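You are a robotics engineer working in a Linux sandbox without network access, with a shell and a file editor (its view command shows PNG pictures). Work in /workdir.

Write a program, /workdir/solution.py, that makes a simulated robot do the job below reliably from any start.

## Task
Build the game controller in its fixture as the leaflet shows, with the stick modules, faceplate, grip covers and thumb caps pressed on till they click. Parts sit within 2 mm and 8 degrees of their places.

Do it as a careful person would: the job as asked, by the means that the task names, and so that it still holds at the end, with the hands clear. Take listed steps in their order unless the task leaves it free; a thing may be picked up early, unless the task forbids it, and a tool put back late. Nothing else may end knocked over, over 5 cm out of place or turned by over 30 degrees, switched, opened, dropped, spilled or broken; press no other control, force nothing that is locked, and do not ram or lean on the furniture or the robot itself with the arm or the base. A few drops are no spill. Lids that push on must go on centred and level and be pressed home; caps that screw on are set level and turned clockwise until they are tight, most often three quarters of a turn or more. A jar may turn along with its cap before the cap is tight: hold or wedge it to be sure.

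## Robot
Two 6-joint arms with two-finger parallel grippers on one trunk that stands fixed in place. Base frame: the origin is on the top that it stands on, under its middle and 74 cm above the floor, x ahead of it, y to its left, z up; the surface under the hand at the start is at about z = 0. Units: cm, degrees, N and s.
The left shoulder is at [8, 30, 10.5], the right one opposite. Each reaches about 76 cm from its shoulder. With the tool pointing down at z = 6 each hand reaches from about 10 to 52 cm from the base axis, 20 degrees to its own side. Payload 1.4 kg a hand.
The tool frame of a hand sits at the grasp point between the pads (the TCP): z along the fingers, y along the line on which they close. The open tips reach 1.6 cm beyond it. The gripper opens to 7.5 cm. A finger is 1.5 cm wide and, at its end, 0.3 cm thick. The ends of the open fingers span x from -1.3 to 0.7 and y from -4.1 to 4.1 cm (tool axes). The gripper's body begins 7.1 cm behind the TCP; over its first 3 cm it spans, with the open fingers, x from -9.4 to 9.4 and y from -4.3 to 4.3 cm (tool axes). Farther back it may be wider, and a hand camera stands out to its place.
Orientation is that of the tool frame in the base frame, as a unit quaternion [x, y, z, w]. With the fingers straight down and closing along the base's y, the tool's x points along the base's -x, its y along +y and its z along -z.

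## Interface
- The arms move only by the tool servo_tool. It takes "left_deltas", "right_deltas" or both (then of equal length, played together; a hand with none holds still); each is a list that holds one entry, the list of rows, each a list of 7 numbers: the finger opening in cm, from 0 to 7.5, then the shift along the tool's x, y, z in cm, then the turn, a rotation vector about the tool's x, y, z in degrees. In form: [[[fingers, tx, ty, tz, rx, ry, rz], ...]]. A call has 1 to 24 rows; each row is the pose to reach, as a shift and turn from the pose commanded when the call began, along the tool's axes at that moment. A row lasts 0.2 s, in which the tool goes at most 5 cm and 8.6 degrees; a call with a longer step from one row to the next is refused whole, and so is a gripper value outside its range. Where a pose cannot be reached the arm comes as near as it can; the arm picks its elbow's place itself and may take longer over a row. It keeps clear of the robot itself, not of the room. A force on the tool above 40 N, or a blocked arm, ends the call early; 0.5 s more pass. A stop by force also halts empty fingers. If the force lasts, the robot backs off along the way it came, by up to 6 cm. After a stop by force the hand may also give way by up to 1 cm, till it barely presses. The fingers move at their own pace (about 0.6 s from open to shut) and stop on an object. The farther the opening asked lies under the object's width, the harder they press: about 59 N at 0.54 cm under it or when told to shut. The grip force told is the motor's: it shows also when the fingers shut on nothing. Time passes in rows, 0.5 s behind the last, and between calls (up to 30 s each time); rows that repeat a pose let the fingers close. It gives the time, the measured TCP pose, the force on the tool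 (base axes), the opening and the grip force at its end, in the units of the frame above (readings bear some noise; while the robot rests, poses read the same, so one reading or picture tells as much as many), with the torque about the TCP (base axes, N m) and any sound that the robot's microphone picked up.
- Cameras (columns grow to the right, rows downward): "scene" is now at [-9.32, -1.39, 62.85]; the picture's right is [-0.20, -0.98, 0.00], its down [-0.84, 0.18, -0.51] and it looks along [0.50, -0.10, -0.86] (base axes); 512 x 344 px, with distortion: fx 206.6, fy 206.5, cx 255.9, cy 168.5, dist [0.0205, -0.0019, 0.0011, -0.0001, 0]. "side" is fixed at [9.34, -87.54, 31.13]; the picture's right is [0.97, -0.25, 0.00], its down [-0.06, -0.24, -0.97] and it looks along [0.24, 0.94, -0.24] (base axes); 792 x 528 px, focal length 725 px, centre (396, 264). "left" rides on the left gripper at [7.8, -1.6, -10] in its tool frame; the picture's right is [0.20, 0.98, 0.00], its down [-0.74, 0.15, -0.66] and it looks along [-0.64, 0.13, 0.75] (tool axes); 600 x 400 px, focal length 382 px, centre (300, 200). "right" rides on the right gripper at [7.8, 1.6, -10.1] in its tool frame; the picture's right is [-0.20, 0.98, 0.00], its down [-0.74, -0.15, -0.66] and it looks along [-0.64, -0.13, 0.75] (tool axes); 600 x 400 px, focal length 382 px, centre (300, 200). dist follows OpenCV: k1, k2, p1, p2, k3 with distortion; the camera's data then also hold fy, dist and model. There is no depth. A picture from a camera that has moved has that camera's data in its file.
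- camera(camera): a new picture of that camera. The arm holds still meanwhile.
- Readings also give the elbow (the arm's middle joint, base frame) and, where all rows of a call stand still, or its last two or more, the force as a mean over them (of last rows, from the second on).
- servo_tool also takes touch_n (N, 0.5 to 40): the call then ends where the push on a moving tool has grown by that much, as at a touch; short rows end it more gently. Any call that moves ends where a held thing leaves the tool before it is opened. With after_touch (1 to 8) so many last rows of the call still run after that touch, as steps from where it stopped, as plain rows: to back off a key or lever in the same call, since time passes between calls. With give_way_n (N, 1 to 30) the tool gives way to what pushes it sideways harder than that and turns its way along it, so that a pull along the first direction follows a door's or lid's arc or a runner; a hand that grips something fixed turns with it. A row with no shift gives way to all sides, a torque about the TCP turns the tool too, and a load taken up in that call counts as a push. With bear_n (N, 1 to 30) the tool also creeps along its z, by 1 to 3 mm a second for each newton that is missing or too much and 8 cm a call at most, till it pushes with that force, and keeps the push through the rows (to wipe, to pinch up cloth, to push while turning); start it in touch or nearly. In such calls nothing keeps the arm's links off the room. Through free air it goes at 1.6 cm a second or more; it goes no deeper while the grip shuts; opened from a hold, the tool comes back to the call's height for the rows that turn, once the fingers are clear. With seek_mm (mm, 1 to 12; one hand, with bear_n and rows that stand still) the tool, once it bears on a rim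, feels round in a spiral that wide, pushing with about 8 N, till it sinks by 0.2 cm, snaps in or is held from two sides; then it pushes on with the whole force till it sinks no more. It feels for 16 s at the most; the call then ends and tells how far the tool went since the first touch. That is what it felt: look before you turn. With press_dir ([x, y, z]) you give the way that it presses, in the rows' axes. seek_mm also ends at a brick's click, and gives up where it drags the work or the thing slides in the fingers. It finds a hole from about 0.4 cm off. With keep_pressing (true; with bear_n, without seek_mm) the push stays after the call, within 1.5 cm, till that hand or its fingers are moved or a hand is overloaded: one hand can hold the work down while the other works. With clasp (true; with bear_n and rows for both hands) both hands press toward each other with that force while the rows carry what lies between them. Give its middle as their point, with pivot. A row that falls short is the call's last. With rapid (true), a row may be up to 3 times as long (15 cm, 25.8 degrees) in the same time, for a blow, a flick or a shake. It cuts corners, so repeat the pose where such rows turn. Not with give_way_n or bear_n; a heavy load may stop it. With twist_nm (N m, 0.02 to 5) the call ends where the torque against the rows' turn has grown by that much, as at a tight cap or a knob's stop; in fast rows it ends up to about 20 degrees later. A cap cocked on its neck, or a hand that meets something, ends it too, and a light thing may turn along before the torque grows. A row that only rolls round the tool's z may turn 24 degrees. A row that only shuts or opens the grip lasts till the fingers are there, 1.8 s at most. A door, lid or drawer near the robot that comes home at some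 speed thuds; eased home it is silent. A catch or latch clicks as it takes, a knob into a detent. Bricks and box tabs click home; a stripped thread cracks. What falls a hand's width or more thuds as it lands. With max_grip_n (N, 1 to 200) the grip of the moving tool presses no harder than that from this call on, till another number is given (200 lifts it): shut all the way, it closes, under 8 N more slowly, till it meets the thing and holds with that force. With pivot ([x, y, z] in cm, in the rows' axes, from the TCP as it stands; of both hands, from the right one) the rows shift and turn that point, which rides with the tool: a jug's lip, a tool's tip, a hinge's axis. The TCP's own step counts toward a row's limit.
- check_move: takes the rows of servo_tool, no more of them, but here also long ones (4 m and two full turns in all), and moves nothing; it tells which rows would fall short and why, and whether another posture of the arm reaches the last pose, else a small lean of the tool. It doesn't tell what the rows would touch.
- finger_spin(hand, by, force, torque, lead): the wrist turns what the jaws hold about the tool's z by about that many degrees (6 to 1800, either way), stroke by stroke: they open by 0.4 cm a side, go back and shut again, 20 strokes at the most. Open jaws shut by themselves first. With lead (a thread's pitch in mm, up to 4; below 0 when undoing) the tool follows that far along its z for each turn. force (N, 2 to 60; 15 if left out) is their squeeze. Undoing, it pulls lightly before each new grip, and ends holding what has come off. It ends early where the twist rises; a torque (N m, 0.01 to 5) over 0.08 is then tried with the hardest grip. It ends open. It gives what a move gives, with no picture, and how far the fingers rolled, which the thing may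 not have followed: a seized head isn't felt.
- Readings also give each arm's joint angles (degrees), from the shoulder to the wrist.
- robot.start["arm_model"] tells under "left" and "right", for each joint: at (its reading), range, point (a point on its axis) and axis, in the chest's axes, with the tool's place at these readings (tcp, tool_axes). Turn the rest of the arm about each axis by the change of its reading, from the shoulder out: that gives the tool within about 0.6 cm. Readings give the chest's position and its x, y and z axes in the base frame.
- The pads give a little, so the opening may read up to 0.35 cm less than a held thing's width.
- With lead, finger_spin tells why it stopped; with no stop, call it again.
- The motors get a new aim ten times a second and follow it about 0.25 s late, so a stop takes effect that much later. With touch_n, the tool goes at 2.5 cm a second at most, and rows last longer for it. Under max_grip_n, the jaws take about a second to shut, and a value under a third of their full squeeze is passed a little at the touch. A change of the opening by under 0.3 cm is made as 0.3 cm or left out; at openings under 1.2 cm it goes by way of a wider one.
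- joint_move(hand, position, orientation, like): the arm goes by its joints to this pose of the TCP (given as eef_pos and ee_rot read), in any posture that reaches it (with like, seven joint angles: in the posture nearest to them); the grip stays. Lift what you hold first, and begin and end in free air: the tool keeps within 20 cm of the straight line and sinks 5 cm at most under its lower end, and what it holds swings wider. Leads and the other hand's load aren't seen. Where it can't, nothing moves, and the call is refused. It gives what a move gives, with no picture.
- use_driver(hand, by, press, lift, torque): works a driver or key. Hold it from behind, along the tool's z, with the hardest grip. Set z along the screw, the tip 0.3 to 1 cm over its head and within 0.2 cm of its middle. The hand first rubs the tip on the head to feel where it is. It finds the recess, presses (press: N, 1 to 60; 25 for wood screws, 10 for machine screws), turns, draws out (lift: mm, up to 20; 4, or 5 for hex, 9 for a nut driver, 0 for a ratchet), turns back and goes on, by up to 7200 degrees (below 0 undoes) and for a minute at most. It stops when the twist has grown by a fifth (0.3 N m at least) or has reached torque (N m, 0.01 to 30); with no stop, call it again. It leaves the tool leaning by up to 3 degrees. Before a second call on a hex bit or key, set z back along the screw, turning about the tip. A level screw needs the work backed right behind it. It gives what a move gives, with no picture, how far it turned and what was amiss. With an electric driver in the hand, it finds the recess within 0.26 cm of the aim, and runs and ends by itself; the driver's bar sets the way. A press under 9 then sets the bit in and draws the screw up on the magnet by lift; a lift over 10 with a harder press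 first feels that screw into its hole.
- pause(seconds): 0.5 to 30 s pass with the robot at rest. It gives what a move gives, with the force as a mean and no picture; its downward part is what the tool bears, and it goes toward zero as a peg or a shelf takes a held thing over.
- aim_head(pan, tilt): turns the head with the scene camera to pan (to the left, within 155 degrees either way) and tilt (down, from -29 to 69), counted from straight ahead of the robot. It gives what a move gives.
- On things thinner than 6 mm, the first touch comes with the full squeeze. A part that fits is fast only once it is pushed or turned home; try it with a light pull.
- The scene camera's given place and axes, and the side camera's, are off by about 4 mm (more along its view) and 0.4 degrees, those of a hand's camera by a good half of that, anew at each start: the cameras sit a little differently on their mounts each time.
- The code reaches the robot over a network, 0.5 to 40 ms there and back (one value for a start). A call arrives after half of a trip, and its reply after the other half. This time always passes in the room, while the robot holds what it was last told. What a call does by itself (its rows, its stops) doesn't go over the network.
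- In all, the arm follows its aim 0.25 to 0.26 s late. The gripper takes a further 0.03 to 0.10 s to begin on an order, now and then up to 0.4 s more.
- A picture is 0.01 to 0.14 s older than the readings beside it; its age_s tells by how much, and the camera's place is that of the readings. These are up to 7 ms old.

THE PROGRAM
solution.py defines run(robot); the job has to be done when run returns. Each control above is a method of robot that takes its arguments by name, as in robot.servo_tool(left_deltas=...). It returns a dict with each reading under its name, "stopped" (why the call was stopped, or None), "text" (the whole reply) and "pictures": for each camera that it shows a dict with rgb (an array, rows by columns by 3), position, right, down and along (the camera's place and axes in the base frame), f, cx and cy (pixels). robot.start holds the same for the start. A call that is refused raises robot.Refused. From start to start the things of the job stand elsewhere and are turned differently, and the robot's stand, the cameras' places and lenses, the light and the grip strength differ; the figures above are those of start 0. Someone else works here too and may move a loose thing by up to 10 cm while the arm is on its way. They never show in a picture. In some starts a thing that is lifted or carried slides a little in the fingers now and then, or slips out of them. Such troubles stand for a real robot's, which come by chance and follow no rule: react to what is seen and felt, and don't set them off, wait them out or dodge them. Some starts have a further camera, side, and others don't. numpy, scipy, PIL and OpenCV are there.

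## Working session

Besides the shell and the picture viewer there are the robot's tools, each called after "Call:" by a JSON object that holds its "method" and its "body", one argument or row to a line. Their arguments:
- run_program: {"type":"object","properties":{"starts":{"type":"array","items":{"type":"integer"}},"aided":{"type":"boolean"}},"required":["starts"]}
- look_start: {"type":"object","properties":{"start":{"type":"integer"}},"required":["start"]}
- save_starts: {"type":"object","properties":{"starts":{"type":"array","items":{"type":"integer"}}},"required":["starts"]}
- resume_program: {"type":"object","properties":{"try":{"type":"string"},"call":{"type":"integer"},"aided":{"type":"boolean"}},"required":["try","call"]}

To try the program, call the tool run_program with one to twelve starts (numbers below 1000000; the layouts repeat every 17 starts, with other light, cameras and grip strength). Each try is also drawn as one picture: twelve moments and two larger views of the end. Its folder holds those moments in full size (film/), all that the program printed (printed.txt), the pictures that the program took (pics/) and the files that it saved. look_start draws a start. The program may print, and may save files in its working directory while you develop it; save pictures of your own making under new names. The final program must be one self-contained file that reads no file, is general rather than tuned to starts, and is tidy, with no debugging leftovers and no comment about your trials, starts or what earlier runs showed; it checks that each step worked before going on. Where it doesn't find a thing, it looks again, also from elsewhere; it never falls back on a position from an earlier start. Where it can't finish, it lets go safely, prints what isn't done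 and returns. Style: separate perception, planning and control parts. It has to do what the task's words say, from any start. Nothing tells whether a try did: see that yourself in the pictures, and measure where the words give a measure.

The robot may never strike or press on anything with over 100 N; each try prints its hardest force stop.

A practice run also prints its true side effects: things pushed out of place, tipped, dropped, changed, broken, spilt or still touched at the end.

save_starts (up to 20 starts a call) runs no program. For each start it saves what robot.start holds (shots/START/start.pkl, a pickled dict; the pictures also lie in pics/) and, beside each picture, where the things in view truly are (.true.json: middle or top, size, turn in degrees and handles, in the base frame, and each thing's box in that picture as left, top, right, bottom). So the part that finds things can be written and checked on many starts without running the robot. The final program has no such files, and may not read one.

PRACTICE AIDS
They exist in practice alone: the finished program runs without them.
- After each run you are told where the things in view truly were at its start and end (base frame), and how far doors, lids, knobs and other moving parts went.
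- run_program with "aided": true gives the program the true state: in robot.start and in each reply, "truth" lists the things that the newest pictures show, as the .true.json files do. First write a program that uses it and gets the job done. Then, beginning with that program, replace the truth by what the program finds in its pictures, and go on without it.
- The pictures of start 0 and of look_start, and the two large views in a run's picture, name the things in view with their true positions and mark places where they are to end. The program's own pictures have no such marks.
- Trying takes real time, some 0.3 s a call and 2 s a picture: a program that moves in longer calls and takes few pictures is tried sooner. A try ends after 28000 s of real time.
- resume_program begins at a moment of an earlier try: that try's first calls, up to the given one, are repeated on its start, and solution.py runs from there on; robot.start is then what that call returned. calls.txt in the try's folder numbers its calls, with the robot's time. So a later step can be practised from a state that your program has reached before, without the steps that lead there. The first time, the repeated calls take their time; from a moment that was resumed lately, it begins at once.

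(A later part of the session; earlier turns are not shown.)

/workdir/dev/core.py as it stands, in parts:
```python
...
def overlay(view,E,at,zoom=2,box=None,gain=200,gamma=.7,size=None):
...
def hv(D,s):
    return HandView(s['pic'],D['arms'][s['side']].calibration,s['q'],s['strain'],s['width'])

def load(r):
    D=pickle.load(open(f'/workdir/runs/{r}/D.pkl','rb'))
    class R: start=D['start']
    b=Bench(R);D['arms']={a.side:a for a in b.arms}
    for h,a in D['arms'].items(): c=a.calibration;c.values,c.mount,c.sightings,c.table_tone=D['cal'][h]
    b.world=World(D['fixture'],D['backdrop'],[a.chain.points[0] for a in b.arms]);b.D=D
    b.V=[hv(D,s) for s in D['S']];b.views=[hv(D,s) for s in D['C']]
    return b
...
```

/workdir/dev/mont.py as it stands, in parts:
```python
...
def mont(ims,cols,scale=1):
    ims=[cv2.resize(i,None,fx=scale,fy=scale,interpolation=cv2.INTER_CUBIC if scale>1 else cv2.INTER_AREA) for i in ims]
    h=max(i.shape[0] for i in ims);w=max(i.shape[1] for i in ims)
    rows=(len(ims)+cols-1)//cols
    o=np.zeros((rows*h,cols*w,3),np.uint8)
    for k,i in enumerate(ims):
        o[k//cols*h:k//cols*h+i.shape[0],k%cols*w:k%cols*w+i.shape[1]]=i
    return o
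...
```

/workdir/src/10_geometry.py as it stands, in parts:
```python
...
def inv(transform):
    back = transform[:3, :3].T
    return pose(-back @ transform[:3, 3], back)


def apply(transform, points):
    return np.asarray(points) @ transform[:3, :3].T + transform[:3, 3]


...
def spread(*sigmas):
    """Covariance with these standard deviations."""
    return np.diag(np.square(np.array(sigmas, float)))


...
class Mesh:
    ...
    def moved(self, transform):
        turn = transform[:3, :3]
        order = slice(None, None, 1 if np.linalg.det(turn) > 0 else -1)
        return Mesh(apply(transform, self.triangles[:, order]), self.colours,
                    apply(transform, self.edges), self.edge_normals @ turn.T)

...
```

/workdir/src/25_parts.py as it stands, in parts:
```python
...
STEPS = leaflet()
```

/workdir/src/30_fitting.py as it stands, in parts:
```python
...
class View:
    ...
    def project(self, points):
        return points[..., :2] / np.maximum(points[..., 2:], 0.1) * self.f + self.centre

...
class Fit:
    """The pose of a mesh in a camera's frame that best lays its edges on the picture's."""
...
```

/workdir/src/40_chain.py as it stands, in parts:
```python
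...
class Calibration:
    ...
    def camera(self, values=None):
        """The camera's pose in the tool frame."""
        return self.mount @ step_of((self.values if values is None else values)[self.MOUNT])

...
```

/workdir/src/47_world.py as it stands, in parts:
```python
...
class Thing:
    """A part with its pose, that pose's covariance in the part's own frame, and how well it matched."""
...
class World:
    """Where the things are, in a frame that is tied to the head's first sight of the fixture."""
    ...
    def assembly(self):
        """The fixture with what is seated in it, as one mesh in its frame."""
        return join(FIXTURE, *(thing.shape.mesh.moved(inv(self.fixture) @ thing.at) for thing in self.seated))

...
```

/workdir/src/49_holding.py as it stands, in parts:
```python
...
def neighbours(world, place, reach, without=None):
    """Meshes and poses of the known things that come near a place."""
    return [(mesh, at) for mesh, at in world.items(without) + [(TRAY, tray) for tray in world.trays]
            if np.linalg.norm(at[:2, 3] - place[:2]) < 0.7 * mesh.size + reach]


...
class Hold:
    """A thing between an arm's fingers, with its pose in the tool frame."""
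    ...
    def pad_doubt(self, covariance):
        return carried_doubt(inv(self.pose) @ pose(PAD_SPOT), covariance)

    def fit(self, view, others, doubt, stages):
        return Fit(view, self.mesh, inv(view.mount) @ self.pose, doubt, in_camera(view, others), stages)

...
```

```bash
cd /workdir; cat src/55_grasps.py src/48_finding.py
```

```text
# =====================================================================================
# Planning, part 2: which arm takes a part, how, and where it puts it
# =====================================================================================

PAD_SPOT = np.array([0.02, 0.0, TIP - 0.25])
STEEPEST_LEAN = 50


class Grasps:
    """Ways to pinch a shape: tool poses in the part's frame, each with a width and a cost."""

    def __init__(self, tools, widths, costs):
        self.tools, self.widths, self.costs = tools, widths, costs

    def __getitem__(self, chosen):
        return Grasps(self.tools[chosen], self.widths[chosen], self.costs[chosen])


@lru_cache(None)
def grasps_of(shape):
    """All the pinches of a shape, at any lean about the closing line, that keep the fingers off the rest of it."""
    body = np.concatenate([shape.mesh.edges[:, 0] * share + shape.mesh.edges[:, 1] * (1 - share) for share in (0, 0.3, 0.5, 0.7)])
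    options = []
    for x, y, direction, width, heights, handicap in shape.pinches:
        flips = (0, 180) if len(shape.turns) == 1 else (0,)
        for height, flip, lean, offset in product(heights, flips, range(-180, 180, 10), (0, -0.3, 0.3)):
            turn = rot((0, 0, direction - 90 + flip)) @ rot((0, -lean, 0)) @ DOWN
            tool = pose((x, y, height), turn) @ pose(-PAD_SPOT - (offset, 0, 0))
            along, across, deep = apply(inv(tool), body).T
            back, front = (np.interp(deep, FINGER_SECTIONS[:, 0], FINGER_SECTIONS[:, k]) for k in (1, 2))
            struck = (np.abs(across) > width / 2 + 0.15) & (deep < TIP + 0.15) & (along > back - 0.15) & (along < front + 0.15)
            if not struck.any():
                options.append((tool, width, handicap + 2 * (height - heights[0]) + 3 * abs(offset)))
    return Grasps(*map(np.array, zip(*options)))


def handling_costs(arm, space, tools, openings, rise, gap):
    """How awkward it is to come down from a rise to each tool pose; infinite where it can't be done."""
    shape, tools = tools.shape[:-2], tools.reshape(-1, 4, 4)
    openings, costs = np.broadcast_to(openings, shape).ravel(), np.full(len(tools), np.inf)
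    left = np.flatnonzero((tools[:, 2, 2] < -np.cos(STEEPEST_LEAN * DEG)) & (np.abs(tools[:, 2, 1]) < 0.5))
    for height in (rise, 0):
        q, reached = arm.calibration.joints(flat(z=height) @ tools[left], 5.0)
        left, q = left[reached], q[reached]
        clear = space.bulk_is_clear(arm, q, flat(z=height) @ tools[left])
        left, q = left[clear], q[clear]
    points = carried(tools[left], hand_points(0))
    points += tools[left, None, :3, 1] * openings[left, None, None] * np.repeat([0.5, -0.5], len(FINGER_POINTS))[:, None]
    room, wide_room = (space.over(layer, points) for layer in (space.close, space.near))
    pitch = np.arcsin(-tools[left, 2, 0]) / DEG
    slack = np.minimum(q - arm.chain.low, arm.chain.high - q).min(1)
    body_room = space.over(space.near, carried(tools[left], BODY_POINTS))
    awkward = (((pitch + 8) / 20) ** 2 + (tools[left, 2, 1] / 0.15) ** 2 + np.maximum(15 - slack, 0) / 5
               + np.maximum(0.3 - room, 0) * 4 + 0.5 * (wide_room < 0) + np.maximum(3 - body_room, 0) / 2)
    costs[left] = np.where(room > gap, awkward, np.inf)
    return costs.reshape(shape)


def pick_costs(arm, space, places, grasps):
    """Costs, by place and grasp, of taking a part there, and the openings with which to come down."""
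    tools = places[:, None] @ grasps.tools
    wide = handling_costs(arm, space, tools, grasps.widths + 1.2, 3.0, 0.12)
    narrow, blocked = np.full(wide.shape, np.inf), np.isinf(wide)
    widths = np.broadcast_to(grasps.widths, wide.shape)
    narrow[blocked] = handling_costs(arm, space, tools[blocked], widths[blocked] + 0.5, 3.0, 0.12) + 3
    return np.minimum(wide, narrow), widths + np.where(blocked, 0.5, 1.2)


def seat_costs(arm, space, seats, step, grasps):
    """Costs, by seat and grasp, of bringing a part into it."""
    tools = (flat(z=step.release) @ seats)[:, None] @ grasps.tools
    return handling_costs(arm, space, tools, grasps.widths + 0.5, step.entry + 2.0, 0.08)


def free_spots(world, heights, shape, arms, count):
    """Flat, empty places on the table or a tray, as handy to both arms as there are."""
    coarse = heights.reshape(CELLS[0] // 5, 5, CELLS[1] // 5, 5).max((1, 3))
    room = disc(int((shape.size / 2 + 2.0) / COARSE))
    free = (cv2.dilate(coarse, room) - cv2.erode(coarse, room) < 0.05) & (coarse < TRAY_FLOOR + 0.05) & (GROUND[..., 0] > 15)
    reach = np.max([np.abs(np.linalg.norm(GROUND[..., :2] - arm.chain.points[0, :2], axis=-1) - 30) for arm in arms], 0)
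    found = peaks(np.where(free, -reach, -np.inf), count, 8)
    return [GROUND[row, column] + (0, 0, coarse[row, column]) for column, row in found if free[row, column]]


class Move:
    """An arm's grasp of a thing in its place, and the thing's next pose: in its seat, or else on a detour."""

    def __init__(self, cost, arm, place, grasp, opening, goal, detour):
        self.cost, self.arm, self.place, self.grasp, self.opening = cost, arm, place, grasp, opening
        self.goal, self.detour = goal, detour


class Planner:
    """Finds the best next move of a thing toward a step's seat."""

    DETOUR = 4.0

    def __init__(self, world, spaces, thing, step, handicaps):
        self.world, self.spaces, self.thing, self.shape = world, spaces, thing, thing.shape
        self.grasps = grasps_of(self.shape)
        self.places = levelled(thing) @ self.shape.turns
        self.seats, self.handicaps = world.fixture @ step.seat @ self.shape.turns, handicaps
        self.picks = {arm: pick_costs(arm, space, self.places, self.grasps) for arm, space in spaces.items()}
        self.seatings = {arm: seat_costs(arm, space, self.seats, step, self.grasps) * 1.5 + self.grasps.costs
                         for arm, space in spaces.items()}

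    def move_with(self, arm, onward, goals, detour):
        """The best move of an arm, given the costs after the pick by goal and grasp."""
        costs, openings = self.picks[arm]
        total = costs + onward.min(0) + self.handicaps(arm, self.grasps)
        turn, grasp = np.unravel_index(total.argmin(), total.shape)
        goal = goals[onward[:, grasp].argmin()]
        return Move(total.min(), arm, self.places[turn], self.grasps[grasp], openings[turn, grasp], goal, detour)

    def best(self):
        moves = [self.move_with(arm, onward, self.seats, False) for arm, onward in self.seatings.items()]
        if min(move.cost for move in moves) > 2 * self.DETOUR + 2:
            moves += self.detours()
        move = min(moves, key=lambda move: move.cost)
        return move if np.isfinite(move.cost) else None

    def detours(self):
        """Moves that put the thing down in a better place, upright if that can be done, else more upright."""
        spots = free_spots(self.world, self.world.heights(self.thing), self.shape, self.spaces, 5)
        places = np.array([flat(*spot, yaw) @ self.shape.rests[0] for spot in spots for yaw in range(0, 360, 30)]).reshape(-1, 4, 4)
        after = np.full(len(places), np.inf)
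        for arm, seating in self.seatings.items():
            fit = np.isfinite(seating).any(0)
            costs = pick_costs(arm, self.spaces[arm], places, self.grasps[fit])[0] + seating[:, fit].min(0)
            after = np.minimum(after, costs.min(1, initial=np.inf))
        if self.shape.round:
            after = np.repeat(after.reshape(-1, 12).min(1), 12)
        if np.isinf(after).all():
            return []
        for lean in range(0, max(int(tilt_of(self.thing.at)) - 35, 1), 10):
            leans = [pose(rotation=rot(lean * np.array(axis))) for axis in ((1, 0, 0), (-1, 0, 0), (0, 1, 0), (0, -1, 0))[:4 if lean else 1]]
            leaning = np.concatenate([places @ flat(z=-lowest(turn, self.shape.hull)) @ turn for turn in leans])
            moves = []
            for arm, space in self.spaces.items():
                able = np.isfinite(self.picks[arm][0]).any(0)
                costs = np.full((len(leaning), len(able)), np.inf)
                costs[:, able] = handling_costs(arm, space, leaning[:, None] @ self.grasps.tools[able], self.grasps.widths[able] + 1.2, 3.0, 0.12)
                costs = 0.5 * costs + np.tile(after, len(leans))[:, None] + self.grasps.costs + self.DETOUR + lean / 3
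                moves.append(self.move_with(arm, costs, leaning, True))
            if any(np.isfinite(move.cost) for move in moves):
                return moves
        return []


def plan_push(spaces, point):
    """The arm and tool pose with which shut fingers best push a point down, and where they touch in the tool frame."""
    turns = attitudes(range(0, 360, 15), range(-30, 41, 10))
    touches = np.array([(np.clip(-3 * turn[2, 0], -0.5, 0.5), 0, TIP) for turn in turns])
    tools = np.array([pose(point - turn @ touch, turn) for turn, touch in zip(turns, touches)])
    costs = {arm: handling_costs(arm, space, flat(z=0.4) @ tools, 0.0, 2.5, 0.1) + 8 * tools[:, 2, 0] ** 2 for arm, space in spaces.items()}
    arm = min(costs, key=lambda arm: costs[arm].min())
    best = costs[arm].argmin()
    return (arm, tools[best], touches[best]) if np.isfinite(costs[arm][best]) else None


def levelled(thing):
    """A thing's pose; a round one is spun about its own axis till its y is level."""
    if not thing.shape.round or tilt_of(thing.at) < 3:
        return thing.at
    return thing.at @ flat(yaw=np.arctan2(thing.at[2, 1], thing.at[2, 0]) / DEG)
# =====================================================================================
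# Perception, part 5: finding the trays and the parts
# =====================================================================================

TABLE_TONE = tones_of(TABLE)


def likeness(tones, paints):
    """How well tones agree, from 0 to 1, with a paint or with one paint for each of them, matt or in a sheen."""
    best = 0.0
    for sheen, credit in ((0, 1.0), (35, 0.8)):
        wanted = tones_of(np.add(paints, sheen)) - TABLE_TONE
        colourful = np.hypot(wanted[..., 1] - 0.2, wanted[..., 2])
        miss = tones - wanted
        light = (miss[..., 0] + 0.1 + 0.15 * colourful) / (0.55 + 0.45 * colourful)
        tint = (miss[..., 1] ** 2 + miss[..., 2] ** 2) / (0.12 + 0.38 * colourful) ** 2
        best = np.maximum(best, credit / (1 + (light ** 2 + tint) ** 3))
    return best


def in_camera(view, items):
    return [(mesh, inv(view.camera) @ at) for mesh, at in items]


def unexplained(view, items):
    """Pixels that show neither the bare table nor a tray nor one of these known things."""
    drawing = Drawing(view, in_camera(view, items), (0, 0, view.width, view.height), view.up)
    drawn = drawing.face > 0
    drawn[drawn] = likeness(view.tones[drawn], drawing.paints[drawing.face[drawn]]) > 0.2
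    return view.busy & ~grown(drawn, 2) & ~view.hidden


def level_doubt(at, across, up, lean, turn):
    """Covariance, in a thing's frame, of errors across and up the table, in lean and in turn."""
    return carried_doubt(pose(rotation=at[:3, :3].T), spread(across, across, up, lean, lean, turn))


def locate(views, mesh, expected, doubt, others=(), stages=Fit.FINE, at=None):
    """Pose and covariance of a mesh from several pictures, with its edges' support in each."""
    prior = np.linalg.inv(doubt)
    at = expected if at is None else at
    information, pull, fits = prior.copy(), np.zeros(6), []
    for view in views:
        seen = inv(view.camera) @ at
        camera_doubt = carried_doubt(inv(seen), CAMERA_DOUBT)
        fit = Fit(view, mesh, seen, np.linalg.inv(information) + camera_doubt, in_camera(view, others), stages)
        gained, pulled = weakened(fit.information, fit.pull, camera_doubt)
        information, pull = information + gained, pull + pulled + gained @ twist_of(inv(expected) @ at)
        at = expected @ step_of(np.linalg.solve(information, pull))
        fits.append(fit)
    return at, np.linalg.inv(information), fits


def best_views(views, points, count):
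    """The views that show most of these points from nearest by."""
    middle = points.mean(0)
    merits = np.array([view.sample(view.hidden, points)[1].mean() ** 3 * view.quality(middle)
                       / np.linalg.norm(view.camera[:3, 3] - middle) for view in views])
    return [views[k] for k in np.argsort(-merits)[:count] if merits[k] > 0.25 * merits.max()]


def find_trays(views):
    """Poses of the trays: where the pictures have a tray's colour within a tray's outline, but not round it."""
    votes, weights = np.zeros((2,) + GROUND.shape[:2], np.float32)
    for view in views:
        labels, shown = view.sample(view.surfaces, GROUND + (0, 0, TRAY_FLOOR))
        weight = shown * view.quality(GROUND)
        votes += weight * np.array([0, -1, 1])[labels]
        weights += weight
    votes /= weights + 0.1
    x, y = np.mgrid[-32:33, -32:33] * COARSE
    scores = []
    for yaw in range(-90, 90, 3):
        beyond = (np.abs(apply(flat(yaw=-yaw), np.dstack([x, y, 0 * x]))[..., :2]) - np.ptp(TRAY.points, axis=0)[:2] / 2).max(-1)
        within, around = beyond < 0, (beyond > 0) & (beyond < 1.5)
        scores.append(cv2.filter2D(votes, -1, (within / within.sum() - around / around.sum()).astype(np.float32)))
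    trays = []
    for column, row in peaks(np.max(scores, 0), 3, 36):
        options = np.array(scores)[:, row, column]
        if options.max() > 0.7:
            at = flat(*GROUND[row, column], -90 + 3 * options.argmax())
            for stages in (Fit.ROUGH, Fit.FINE):
                at = locate(best_views(views, apply(at, TRAY.points), 5), TRAY, at, spread(0.4, 0.4, 0.01, 0.02, 0.02, 2), (), stages)[0]
            trays.append(at)
    return trays


class Patch:
    """The piece of a view round a place, shrunk, with maps of how like a shape's paints it looks."""

    def __init__(self, view, fresh, shape, place):
        local = apply(inv(view.camera), place)
        length = shape.size * view.f / local[2]
        self.view, self.shape, self.scale = view, shape, min(1.0, max(20.0, 4 * shape.size) / length)
        side = int(2.6 * length * self.scale) + 8
        corner = view.project(local) - side / 2 / self.scale
        self.window, self.f, self.centre = (0, 0, side, side), view.f * self.scale, (view.centre - corner) * self.scale
        crop = np.dstack([view.tones, fresh, ~view.hidden]).astype(np.float32)
        shrink = np.c_[self.scale * np.eye(2), -corner * self.scale]
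        tones, rest = (cv2.warpAffine(layers, shrink, (side, side)) for layers in (crop[..., :3], crop[..., 3:]))
        self.shown = rest[..., 1]
        self.likes = np.array([likeness(tones, paint) * rest[..., 0] for paint in shape.paints], np.float32)

    project, rays = View.project, View.rays

    def match(self, at, slide=True):
        """How well a drawing at this pose matches, at its best shift, and the pose so shifted."""
        seen = inv(self.view.camera) @ at
        drawing = Drawing(self, [(self.shape.mesh, seen)], self.window, self.view.up)
        drawn = drawing.face > 0
        ring = grown(drawn, 3) & ~grown(drawn, 1)
        if not drawn.any():
            return 0.0, at
        x, y, width, height = cv2.boundingRect(ring.astype(np.uint8))
        box = np.s_[y:y + height, x:x + width]

        def summed(image, mask):
            return cv2.matchTemplate(image if slide else image[box], mask[box].astype(np.float32), cv2.TM_CCORR)

        paint = np.abs(drawing.paints[:, None] - self.shape.paints).sum(-1).argmin(1)[drawing.face]
        drawn &= ~drawing.mirrors[drawing.face]
        within = sum(summed(like, drawn & (paint == k)) for k, like in enumerate(self.likes))
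        score = (within / np.maximum(summed(self.shown, drawn), 0.6 * drawn.sum())
                 - summed(self.likes.max(0), ring) / np.maximum(summed(self.shown, ring), 0.6 * ring.sum()))
        _, best, _, (column, row) = cv2.minMaxLoc(score)
        if not slide:
            return best, at
        middle = apply(at, self.shape.middle)
        pixel = self.view.project(apply(seen, self.shape.middle)) + np.array([column - x, row - y]) / self.scale
        return best, pose(self.view.point_at(pixel, middle[2]) - middle) @ at


class Search:
    """Looks for parts in some pictures, among what the known things don't explain."""

    STEP = 0.25

    def __init__(self, world, views, without=None, near=None, radius=None):
        self.world, self.views, self.without, self.floors = world, views, without, world.floors()
        known = world.items(without) + [(TRAY_RIM, tray) for tray in world.trays]
        self.fresh = {view: unexplained(view, known) for view in views}
        low, high = ((0, -75), (72, 75)) if near is None else (near[:2] - radius, near[:2] + radius)
        x, y = np.mgrid[low[0]:high[0]:self.STEP, low[1]:high[1]:self.STEP]
        self.grid = np.dstack([x, y, 0 * x])
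        self.grid[..., 2] = self.floors[cells_of(self.grid)] + 0.8
        self.allowed = (world.backdrop[cells_of(self.grid, COARSE)] < 2.5) & (world.mounts[cells_of(self.grid)] == 0)
        self.weights, self.samples = np.zeros(x.shape), []
        for view in views:
            layers, shown = view.sample(np.dstack([view.tones, self.fresh[view]]), self.grid)
            weight = shown * view.quality(self.grid)
            self.weights += weight
            chosen = (weight > 0) & (layers[..., 3] > 0) & self.allowed
            self.samples.append((chosen, layers[chosen, :3], weight[chosen]))

    def places(self, shape, count):
        """Places where the pictures agree on a blot of a shape's paints and size."""
        heat = np.zeros(self.weights.shape)
        for chosen, tones, weight in self.samples:
            heat[chosen] += weight * np.max([likeness(tones, paint) for paint in shape.paints], 0)
        heat /= self.weights + 0.15
        width = np.sqrt(shape.extent[:2].prod()) / self.STEP
        heat = cv2.GaussianBlur(heat, (0, 0), 0.3 * width) - cv2.GaussianBlur(heat, (0, 0), width)
        found = peaks(heat, count, int(0.6 * shape.size / self.STEP) + 2)
        return [self.grid[row, column] for column, row in found if heat[row, column] > max(0.08, 0.3 * heat.max())]

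    def resting(self, shape, at):
        """The pose set down on what lies under it, and how far the part may be from that."""
        under = self.floors[cells_of(apply(at, np.vstack([shape.hull, (shape.hull + shape.middle) / 2])))]
        floor = np.median(under)
        at = flat(z=floor + shape.stand - apply(at, shape.hull)[:, 2].min()) @ at
        if shape.stand:
            return at, level_doubt(at, 0.5, 0.6, 3, 8)
        return at, level_doubt(at, 0.5, *((0.05, 0.3) if np.ptp(under) < 0.1 else (0.3, 12)), 8)

    def assess(self, shape, at, views):
        """The thing that results from fitting a shape, beginning at this pose."""
        middle = apply(at, shape.middle)
        others = neighbours(self.world, middle, shape.size + 2, self.without)
        expected, doubt = self.resting(shape, at)
        at = locate(views[:1], shape.mesh, expected, doubt, others, Fit.ROUGH if shape.size > 4 else Fit.FINE, at)[0]
        at, doubt, fits = locate(views, shape.mesh, expected, doubt, others, at=at)
        scores = [fit.support + Patch(view, self.fresh[view], shape, middle).match(view.camera @ fit.at, False)[0]
                  for view, fit in zip(views, fits)]
        return Thing(shape, at, doubt, np.mean(scores) / 2)

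    def recognise(self, shape, place, rests):
        """The likeliest thing of this shape at a place, lying in one of these ways, or None."""
        views = best_views(self.views, place + 0.4 * (shape.hull - shape.middle) @ np.diag([1, 1, 0]), 3)
        if not views:
            return None
        patch, options = Patch(views[0], self.fresh[views[0]], shape, place), []
        for rest in rests:
            period = 360 // len(shape.turns) if abs(rest[2, 2]) > 0.99 else 360
            for yaw in range(0, period, 8 if shape.size > 10 else 15):
                options.append(patch.match(self.resting(shape, flat(*place[:2], 0, yaw) @ rest)[0]))
        options.sort(key=lambda option: -option[0])
        chosen = []
        for score, at in options:
            if score > max(0.25, options[0][0] - 0.2) and all(turned_apart(shape, at, other) > 35 for other in chosen):
                chosen.append(at)
        things = [self.assess(shape, self.resting(shape, at)[0], views) for at in chosen[:3 + len(rests)]]
        return max(things, key=lambda thing: thing.score + 0.06 * (tilt_of(thing.at) < 30), default=None)


def turned_apart(shape, one, other):
    """The angle between two poses of a shape, but for its symmetry."""
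    traces = np.einsum("ij,kji->k", (inv(one) @ other)[:3, :3], shape.turns[:, :3, :3])
    return np.arccos(np.clip((traces.max() - 1) / 2, -1, 1)) / DEG


def overlap(one, other):
    """Whether two things can't both be there."""
    return any((np.abs(apply(inv(a.at), b.middle) - a.shape.middle)[:2] < a.shape.extent[:2] / 2 + 0.2).all()
               for a, b in ((one, other), (other, one)))


def identify(world, views, wanted, near=None, radius=None):
    """Adds to the world those of the wanted shapes that the pictures show: large ones and upright ones first.

    Poor matches are kept as hints.
    """
    wanted = list(wanted)
    for smallest, rests, least in ((5, 1, 0.5), (0, 1, 0.55), (0, None, 0.45)):
        shapes = {shape: wanted.count(shape) for shape in wanted if shape.size > smallest}
        if not shapes:
            continue
        search = Search(world, views, None, near, radius)
        found = [search.recognise(shape, place, shape.rests[:rests]) for shape, count in shapes.items()
                 for place in search.places(shape, 6 + count)]
        for thing in sorted(filter(None, found), key=lambda thing: -thing.score):
            if thing.score > least and thing.shape in wanted and not any(overlap(thing, other) for other in world.loose):
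                world.loose.append(thing)
                wanted.remove(thing.shape)
            elif thing.score > 0.3 and rests is None:
                world.hints.append(thing)
    return wanted
```

```bash
cd /workdir; ls runs | tail -12; ls runs/022_start21 | grep -v fit_ | head -40; grep -n "=====" runs/022_start21/log.txt; awk '/===== 12/,/===== 14/' runs/022_start21/log.txt | grep -v trim | cut -c1-170 | head -70
```

```text
016_start19
016_start25
016_start32
017_start19
017_start31
018_start32
019_start20
019_start23
020_start20
021_start20
022_start20
022_start21
D.pkl
calls.txt
film
film.png
log.txt
pics
printed.txt
solution.py
state0.pkl
state1.pkl
state10.pkl
state11.pkl
state12.pkl
state13.pkl
state14.pkl
state15.pkl
state16.pkl
state17.pkl
state18.pkl
state19.pkl
state2.pkl
state3.pkl
state4.pkl
state5.pkl
state6.pkl
state7.pkl
state8.pkl
state9.pkl
2:106 ===== 0 rumble motor
34:146 ===== 1 rumble motor
97:267 ===== 2 battery pack
123:298 ===== 3 shoulder button
175:355 ===== 4 shoulder button
207:393 ===== 5 circuit board
242:433 ===== 6 orange stick module
288:485 ===== 7 purple stick module
329:535 ===== 8 left grip cover
382:594 ===== 9 right grip cover
436:659 ===== 10 faceplate
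496:728 ===== 11 yellow face button
583:822 ===== 12 green face button
651:913 ===== 13 blue face button
779:1102 ===== 14 red face button
829:1159 ===== 15 centre button
839:1189 ===== 16 direction pad
891:1249 ===== 17 orange thumb cap
926:1301 ===== 18 purple thumb cap
822 ===== 12 green face button
829 inspect (0.85, array([-0.18,  0.31,  0.03]), 0.1)
829 MOVE right 2.4 [ 17.06 -20.84   0.85] pitch -20 
830   >> right hand out of reach, approached as far as the arm can: row 5 (row 5: the arm would meet the robot's body; short by 0.1 cm and 4.0 degrees)
832 TROUBLE the right arm was stopped: out of reach
839 inspect (0.83, array([ 0.08, -0.08, -0.  ]), 0.0)
839 MOVE right 6.4 [ 17.14 -20.92   0.85] pitch -20 
841 follow 0.78 [-0.05  0.01 -1.95  0.26 -0.28  0.48]
844 follow 0.73 [ 0.15  0.09 -0.1   0.22 -0.39 -0.14]
850 grip 0.96 1.07 34.6
851 hold 0.77 [-0.03 -0.02  0.03  0.01  0.18  0.01]
855 track 0.51 0.56 [ 0.    0.   -0.03  0.94 -0.    0.  ]
857 track 0.42 0.61 [0.   0.11 0.07 3.7  0.   0.  ]
857 SLID
859 track 0.51 0.56 [-0.    0.1   0.15  1.38  0.02  0.  ]
864 track 0.41 0.59 [-0.    0.09 -0.14  1.59 -0.01  0.  ]
864 SLID
868 track 0.24 0.43 [ 0.    0.06 -0.83 -1.25  0.01 -0.  ]
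868 SLID
873 track 0.6 0.5 [ 0.   -0.01 -0.22  0.81 -0.01 -0.  ]
878 track 0.29 0.45 [ 0.    0.12 -0.13  3.88 -0.   -0.  ]
878 SLID
880 track 0.26 0.27 [ 0.01  0.18 -0.48  6.05 -0.08 -0.  ]
886 dip 0.78 0.07
887 track 0.36 0.7 [0.   0.2  0.04 5.88 0.   0.  ]
887 SLID
887 LOWERED [-0.    0.14  1.5   5.75 -0.88  1.23] 1.29
889 track 0.25 0.4 [-0.    0.38 -0.36  9.12  0.01  0.  ]
889 SLID
891 track 0.06 0.04 [ 0.    0.4  -0.53  7.27  0.    0.  ]
893 track 0.07 0.04 [ 0.    0.4  -0.57  7.36 -0.    0.  ]
895 track 0.08 0.08 [-0.    0.58  0.4  10.32  0.04  0.  ]
897 track 0.07 0.04 [-0.    0.41 -0.55  7.52  0.    0.  ]
899 track 0.07 0.05 [-0.    0.48 -0.35  9.    0.01  0.  ]
901 track 0.07 0.03 [-0.    0.32 -0.32  5.74  0.01  0.  ]
903 track 0.07 0.03 [-0.    0.36 -0.32  6.14  0.01  0.  ]
906 dip 1.55 1.04
908 dip 0.36 0.69
909 track 0.14 0.07 [-0.    0.11  0.09  1.84  0.01  0.  ]
909 LOWERED [-2.17  0.56  0.26  0.88  2.87  0.08] 1.29
913 CHECK 0.46 [ 0.01  0.   -0.22  0.04  0.24 -0.04]
913 ===== 13 blue face button
917 inspect (0.88, array([-0.21,  0.05, -0.02]), 0.0)
917 MOVE right 3.2 [ 42.45 -23.51   0.83] pitch -20 
920 follow 0.81 [-0.01 -0.   -2.03  0.05  0.01  0.67]
923 follow 0.76 [-0.   -0.02 -0.17  0.06  0.1   0.68]
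928 grip 0.96 1.07 31.8
929 hold 0.18 [-0.15  0.   -0.09  0.01 -0.08  0.01]
932 track 0.14 0.42 [ 0.    0.24 -0.15  9.86 -0.01  0.  ]
932 SLID
934 track 0.28 0.52 [ 0.    0.34 -0.09 12.72 -0.01  0.  ]
934 SLID
936 track 0.12 0.65 [-0.01  0.32 -0.01  8.59  0.04 -0.01]
936 SLID
938 track 0.32 0.27 [ -0.    -0.73  -0.07 -24.95  -0.    -0.01]
943 track 0.32 0.32 [-0.    0.12  0.05  3.16  0.01  0.  ]
948 track 0.27 0.19 [ 0.   -0.1  -0.83 -4.09 -0.01 -0.  ]
953 track 0.29 0.47 [-0.    0.16 -0.21  4.94  0.    0.  ]
953 SLID
955 track 0.02 0.04 [  0.    -0.54   0.01 -15.22  -0.03  -0.01]
958 dip 1.1 0.73
960 dip 0.43 0.3
962 dip 0.69 0.5
964 dip 0.32 -0.1
965 track 0.04 0.3 [ 0.   -0.12  0.22 -3.69 -0.   -0.  ]
965 SLID
965 LOWERED [-3.86  1.34  1.24 -0.82  7.08  0.23] 1.29
967 track 0.2 0.26 [ 0.   -0.21 -0.05 -6.83 -0.   -0.  ]
969 track 0.3 0.31 [-0.   -0.14 -0.02 -5.31 -0.   -0.  ]
971 track 0.23 0.28 [  0.    -0.69  -0.08 -23.54  -0.01  -0.01]
```

```bash
cd /workdir; cat src/45_eyes.py; cat dev/shots.py dev/mont.py dev/ed.py
```

```text
# =====================================================================================
# Perception, part 3: what the cameras tell about the hand and the fixture
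# =====================================================================================

CAMERA_DOUBT = spread(0.08, 0.08, 0.08, 0.15, 0.15, 0.15)
BODY_ROW = 350
TRAY_TINT = (0.12, 0.015)
BARE_TABLE, BARE_TRAY = 1, 2


def disc(radius):
    return cv2.getStructuringElement(cv2.MORPH_ELLIPSE, (2 * radius + 1,) * 2)


def grown(mask, pixels):
    return cv2.dilate(mask.astype(np.uint8), disc(pixels)) > 0


def tones_of(rgb):
    """Logarithmic brightness, redness and blueness."""
    light = np.log(np.asarray(rgb, np.float32) + 4)
    return np.stack([light.mean(-1), light[..., 0] - light[..., 1], light[..., 2] - light[..., 1]], -1)


class PlacedView(View):
    """A picture whose camera has a known pose, and sees the bare table in a known tone."""

    camera = table_tone = None

    @property
    def up(self):
        return self.camera[2, :3]

    def sample(self, image, points):
        """An image's values at points of the world, and whether the picture shows these."""
        local = apply(inv(self.camera), points)
        pixels = np.rint(self.project(local)).astype(int)
        x, y = np.clip(pixels[..., 0], 0, self.width - 1), np.clip(pixels[..., 1], 0, self.height - 1)
        return image[y, x], (local[..., 2] > 2) & (x == pixels[..., 0]) & (y == pixels[..., 1]) & ~self.hidden[y, x]

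    def point_at(self, pixels, height):
        """Where the rays through these pixels come down to a height."""
        rays = self.rays(pixels) @ self.camera[:3, :3].T
        return self.camera[:3, 3] + rays * ((height - self.camera[2, 3]) / np.minimum(rays[..., 2], -1e-3))[..., None]

    @cached_property
    def tones(self):
        """Each pixel's tones, relative to the table's."""
        tones = tones_of(cv2.GaussianBlur(self.smooth, (0, 0), 0.7)) - self.table_tone
        plain = (surfaces_of(tones) > 0) & ~self.hidden
        if plain.sum() > 3000:
            tones[..., 0] -= np.median(tones[plain, 0])
        total, weight = (cv2.GaussianBlur(layer[::8, ::8], (0, 0), 4) for layer in (tones[..., 0] * plain, plain.astype(np.float32)))
        tones[..., 0] -= 0.7 * cv2.resize(total / (weight + 0.05), (self.width, self.height))
        return tones

    @cached_property
    def surfaces(self):
        return surfaces_of(self.tones)

    @cached_property
    def busy(self):
        """Pixels that are neither table nor tray. Grey parts look like a tray, but lie close between edges."""
        light = np.ascontiguousarray(self.tones[..., 0])
        slope = np.hypot(cv2.Sobel(light, -1, 1, 0), cv2.Sobel(light, -1, 0, 1)) / 8
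        marked = (self.surfaces == 0) | (slope > max(0.02, 4 * np.median(slope)))
        between = cv2.morphologyEx(marked.astype(np.uint8), cv2.MORPH_CLOSE, disc(int(0.35 * self.f / self.camera[2, 3])))
        return (between > 0) & (self.surfaces != BARE_TABLE)

    def quality(self, points):
        """How steeply and closely the camera looks at points, from 0 to 1."""
        return looks_from(self.camera[:3, 3] - points)


def looks_from(offsets):
    distance = np.linalg.norm(offsets, axis=-1)
    return np.clip((offsets[..., 2] / distance - 0.35) / 0.3, 0, 1) * np.clip((55 - distance) / 18, 0, 1)


def surfaces_of(tones):
    """Labels of the pixels that look like bare table or bare tray."""
    table, tray = (np.hypot(tones[..., 1] - red, tones[..., 2] - blue) for red, blue in ((0, 0), TRAY_TINT))
    lit = (tones[..., 0] > -1.25) & (tones[..., 0] < 0.55)
    return np.select([lit & (table < 0.06), lit & (tray < 0.045)], [BARE_TABLE, BARE_TRAY]).astype(np.uint8)


def measure_table_tone(views, fixture):
    """The tone in which a camera sees the table: that of the least red surface round the fixture."""
    x, y = np.mgrid[-20:20:0.5, -20:20:0.5]
    around = apply(fixture, np.dstack([x, y, 0 * x])[(np.abs(x) > 8) | (np.abs(y) > 11.5)])
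    samples = [view.sample(cv2.GaussianBlur(view.smooth, (0, 0), 1), around) for view in views]
    tones = tones_of(np.concatenate([colours[shown] for colours, shown in samples]))
    return np.median(tones[np.abs(tones[:, 1] - np.percentile(tones[:, 1], 20)) < 0.05], 0)


class HeadView(PlacedView):
    """The head camera's picture without its distortion."""

    def __init__(self, picture):
        f, cx, cy = picture["f"], picture["cx"] - 0.5, picture["cy"] - 0.5
        lens, ideal = (np.array([[f, 0, cx], [0, fy, cy], [0, 0, 1]]) for fy in (picture.get("fy", f), f))
        bend = np.array(picture.get("dist", np.zeros(5)), float)
        super().__init__({**picture, "rgb": cv2.undistort(np.ascontiguousarray(picture["rgb"], np.uint8), lens, bend, None, ideal)})
        self.camera, self.hidden = camera_pose(picture), self.rgb.max(2) == 0


class HandView(PlacedView):
    """A hand camera's picture, with the arm's state and the fingers masked out."""

    def __init__(self, picture, calibration, q, strain, width):
        super().__init__(picture)
        self.calibration, self.q, self.strain = calibration, q, strain
        self.fingers = fingers(width if width > 0.05 else -0.22)
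        self.place()

    def place(self):
        """Takes over what the calibration knows by now."""
        self.mount, self.table_tone = self.calibration.camera(), self.calibration.table_tone
        self.tool = self.calibration.tool(self.q, self.strain)
        self.camera = self.tool @ self.mount
        covered = Drawing(self, [(self.fingers, inv(self.mount))], (0, 0, self.width, self.height), self.up).face > 0
        covered[BODY_ROW:] = True
        self.hidden = grown(covered, 4)


def measure_mount(views):
    """The camera's pose in the tool frame, from the fingers' outlines at several openings."""
    expected = inv(views[0].mount)
    prior = np.linalg.inv(carried_doubt(inv(expected), spread(0.3, 0.3, 0.3, 0.03, 0.03, 0.03)))
    at = expected
    for view in views:
        view.hidden = np.zeros_like(view.hidden)
        view.hidden[290:] = True
    for reach, first, last in ((24, 16, 8), (12, 8, 4), (6, 3, 2), (3, 1.5, 1)):
        edges = [Edges(view, view.fingers, at, [], view.up, np.full(3, 130.0)) for view in views]
        for edge in edges:
            edge.search(reach)
        for scale in np.geomspace(first, last, 5):
            matrix, vector = map(sum, zip(*(edge.equations(at, scale) for edge in edges)))
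            at = at @ step_of(-np.linalg.solve(matrix + prior, vector + prior @ twist_of(inv(expected) @ at)))
    return inv(at)


def spot_fixture(head):
    """How well the fixture matches the head camera's picture at its likeliest pose, and that pose."""
    cell, half = 0.5, 26
    x, y = np.mgrid[0:65:cell, -60:60:cell]
    above = head.sample(head.smooth, np.dstack([x, y, np.full_like(x, 1.8)]))[0]
    view = View({"rgb": np.zeros((8 * half, 8 * half, 3)), "f": 2000 / cell, "cx": 4 * half, "cy": 4 * half})
    overhead = pose((0, 0, 500), np.array([[0, 1, 0], [1, 0, 0], [0, 0, -1]]))

    def features(image):
        light = np.log(image.astype(np.float32) + 10)
        return np.dstack([light.mean(2), 2 * (light[..., 2] - light[..., 0])])

    best = (-1.0, None)
    for yaw in range(-180, 180, 5):
        drawing = Drawing(view, [(FIXTURE, overhead @ flat(yaw=yaw))], (0, 0, 8 * half, 8 * half), overhead[:3, 2])
        painted = np.where(drawing.face[..., None] > 0, drawing.paints[drawing.face], TABLE)
        pattern = cv2.resize(painted, None, fx=0.25, fy=0.25, interpolation=cv2.INTER_AREA)
        _, score, _, (column, row) = cv2.minMaxLoc(cv2.matchTemplate(features(above), features(pattern), cv2.TM_CCOEFF_NORMED))
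        if score > best[0]:
            best = (score, flat(x[row, 0] + (half - 0.5) * cell, y[0, column] + (half - 0.5) * cell, 0, yaw))
    return best


def search_fixture(view, fixture):
    """Fit of the bare fixture to a picture whose camera pose is known only roughly."""
    expected = inv(view.camera) @ fixture
    fits = [Fit(view, FIXTURE, aimed(view, expected, shift), spread(2, 2, 2, 6, 6, 6), stages=((20, 12, 6),) + Fit.ROUGH)
            for shift in likely_shifts(view, FIXTURE, expected, view.up, 120, 3)]
    best = max(fits, key=lambda fit: fit.support)
    return Fit(view, FIXTURE, best.at, spread(2, 2, 2, 6, 6, 6), stages=Fit.ROUGH)
"""shots.py RUN call... : crops round the fingertips of the pictures nearest to these calls"""
import sys,pickle,cv2,numpy as np
from mont import mont
r=sys.argv[1];D=pickle.load(open(f'/workdir/runs/{r}/D.pkl','rb'));S=D['shots'];o=[];calls=np.array([s['call'] for s in S])
R=int(sys.argv[2])
for c in sys.argv[3:]:
    s=S[np.abs(calls-int(c)).argmin()];m=D['cal'][s['side']][1];p=np.linalg.inv(m)@[0,0,1.9,1];u=p[:2]/p[2]*s['pic']['f']+(300,200)
    im=s['pic']['rgb'][...,::-1].copy();z=320/(2*R);M=np.array([[z,0,-(u[0]-R)*z],[0,z,-(u[1]-R)*z]])
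    im=cv2.warpAffine(im,M,(320,320),flags=cv2.INTER_CUBIC)[::-1,::-1];im=(255*np.clip(im/220,0,1)**.75).astype(np.uint8).copy()
    cv2.putText(im,str(s['call']),(3,15),0,.5,(0,255,255),1);o.append(im)
while len(o)%4 and len(o)>4: o.append(o[0]*0)
cv2.imwrite('/workdir/dev/v/s.png',np.vstack([np.hstack(o[k:k+4]) for k in range(0,len(o),4)]))
import sys,cv2,numpy as np
def mont(ims,cols,scale=1):
    ims=[cv2.resize(i,None,fx=scale,fy=scale,interpolation=cv2.INTER_CUBIC if scale>1 else cv2.INTER_AREA) for i in ims]
    h=max(i.shape[0] for i in ims);w=max(i.shape[1] for i in ims)
    rows=(len(ims)+cols-1)//cols
    o=np.zeros((rows*h,cols*w,3),np.uint8)
    for k,i in enumerate(ims):
        o[k//cols*h:k//cols*h+i.shape[0],k%cols*w:k%cols*w+i.shape[1]]=i
    return o
if __name__=='__main__':
    out=sys.argv[1];cols=int(sys.argv[2]);sc=float(sys.argv[3])
    ims=[]
    for f in sys.argv[4:]:
        i=cv2.imread(f); cv2.putText(i,'/'.join(f.split('/')[-3:])[-34:],(3,12),0,0.4,(0,255,255),1); ims.append(i)
    cv2.imwrite(out,mont(ims,cols,sc))
def sub(p,*pairs):
    p='/workdir/src/'+p;t=open(p).read()
    for a,b in zip(pairs[::2],pairs[1::2]):
        assert a in t,(p,a)
        t=t.replace(a,b)
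    open(p,'w').write(t)
def between(p,a,b,new):
    p='/workdir/src/'+p;t=open(p).read();i=t.index(a);j=t.index(b,i+1) if b else len(t)
    open(p,'w').write(t[:i]+new+t[j:])
```

```bash
cd /workdir/dev; python3 shots.py 022_start21 80 851 855 857 859 864 868 873 878 880 887 889 909 923 929 932 934
```

```text
(no output)
```

View /workdir/dev/v/s.png

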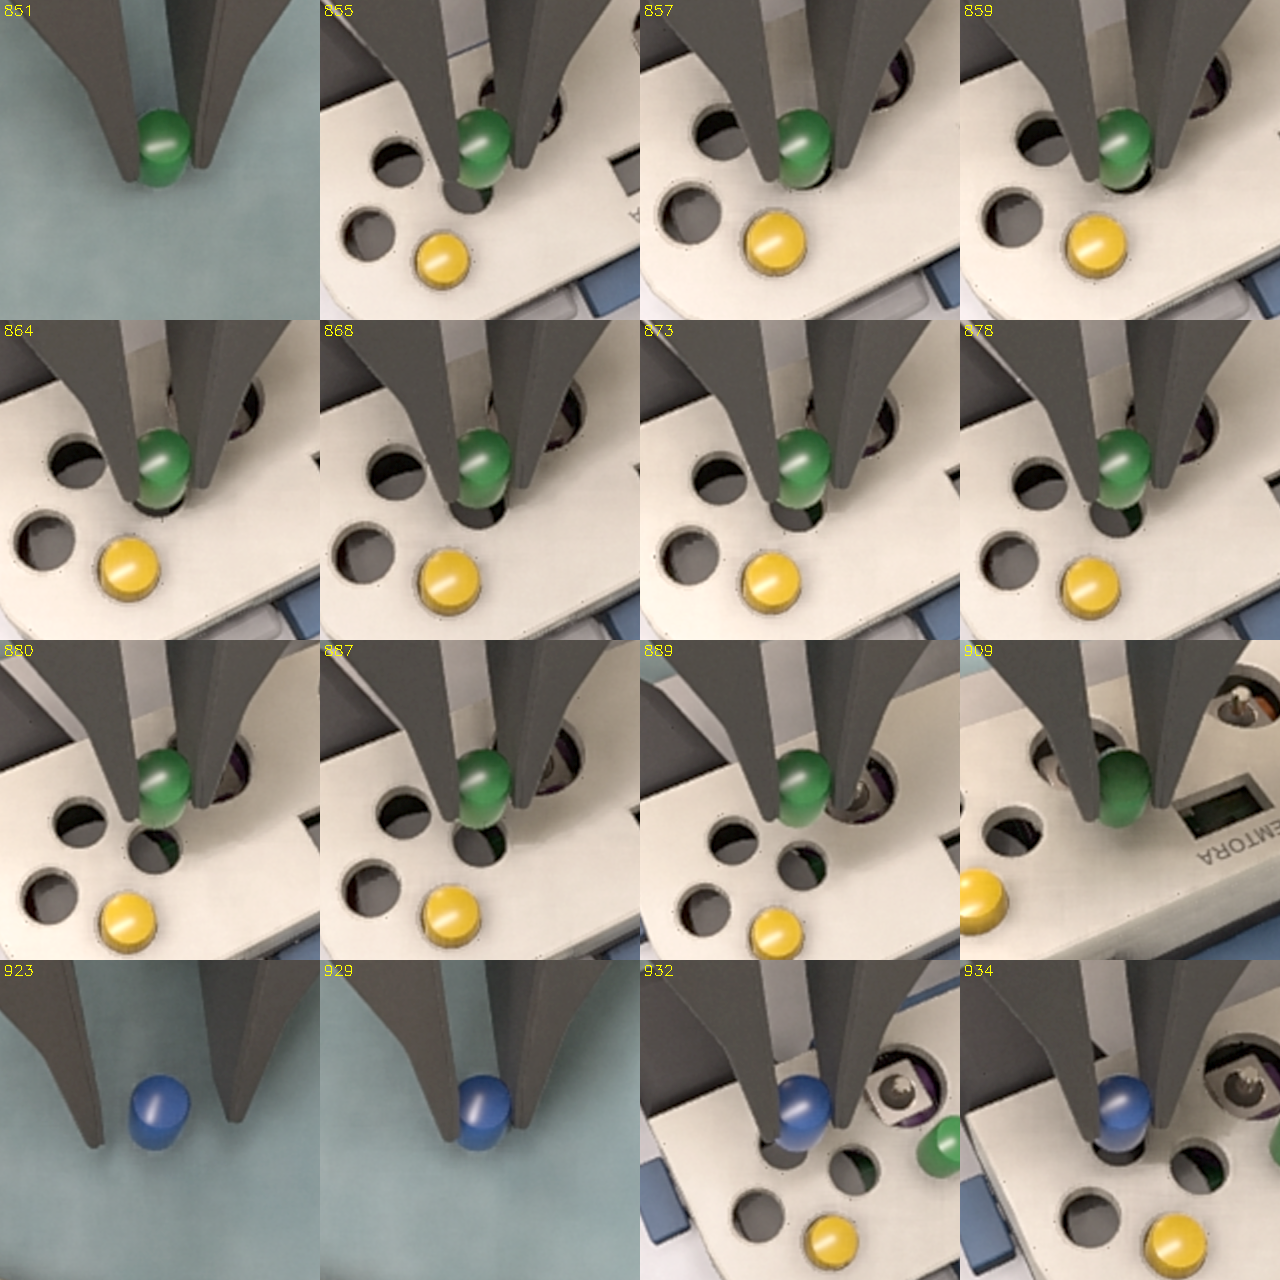

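```bash
cd /workdir/dev; cat > hl.py <<'E'
from core import *
SH={s.shape.name:s.shape for s in STEPS}
def holds(r):
    b=load(r);D=b.D;S={s['call']:s for s in D['shots']};out=[]
    for h in D['holds']:
        if h['call'] not in S: continue
        v=hv(D,S[h['call']]);v.camera=h['camera'];v.mount=h['mount'];v.tool=v.camera@inv(v.mount);v.call=h['call']
        w=World.__new__(World);w.fixture=D['fixture'];w.trays=D['trays'];w.loose=[Thing(SH[n],a) for n,a in h['loose']];w.seated=[Thing(SH[n],a) for n,a in h['seated']]
        H=Hold.__new__(Hold);H.shape=SH[h['shape']];H.mesh=H.shape.mesh.moved(np.diag([H.shape.squeeze,1,1,1]));H.pose=h['usual'].copy();H.width=h['width']
        if h['kind']=='grip': out.append([]);others=neighbours(w,h['at'][:3,3],H.shape.size+2)
        else: others=[(w.assembly(),h['fixture'])] if h['fixture'] is not None else []
        out[-1].append((h,v,H,others))
    return out
def crop(v,H,f,size=240):
    seen=inv(v.mount)@H.pose;c=v.project(apply(seen,H.shape.middle));r=.75*H.shape.size*v.f/seen[2,3]+8
    im=overlay(v,[f.edges],[f.at],box=(c[0]-r,c[1]-r,c[0]+r,c[1]+r),size=size);cv2.putText(im,'%d %.2f'%(v.call,f.support),(3,13),0,.45,(0,255,255),1);return im
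if __name__=='__main__':
    o=[]
    for G in holds(sys.argv[1]):
        if any(k in G[0][0]['shape'] for k in sys.argv[2:]):
            for h,v,H,others in G[:3]+G[-1:]:
                H.pose=G[0][0]['usual'];f=H.fit(v,others,H.pad_doubt(spread(.01,.01,.01,.2,.2,.2)),Fit.FINE[1:]);o.append(crop(v,H,f,200))
    cv2.imwrite('v/s.png',mont(o,8))
E
python3 hl.py 022_start21 face\ b pad cap
```

```text
(no output)
```

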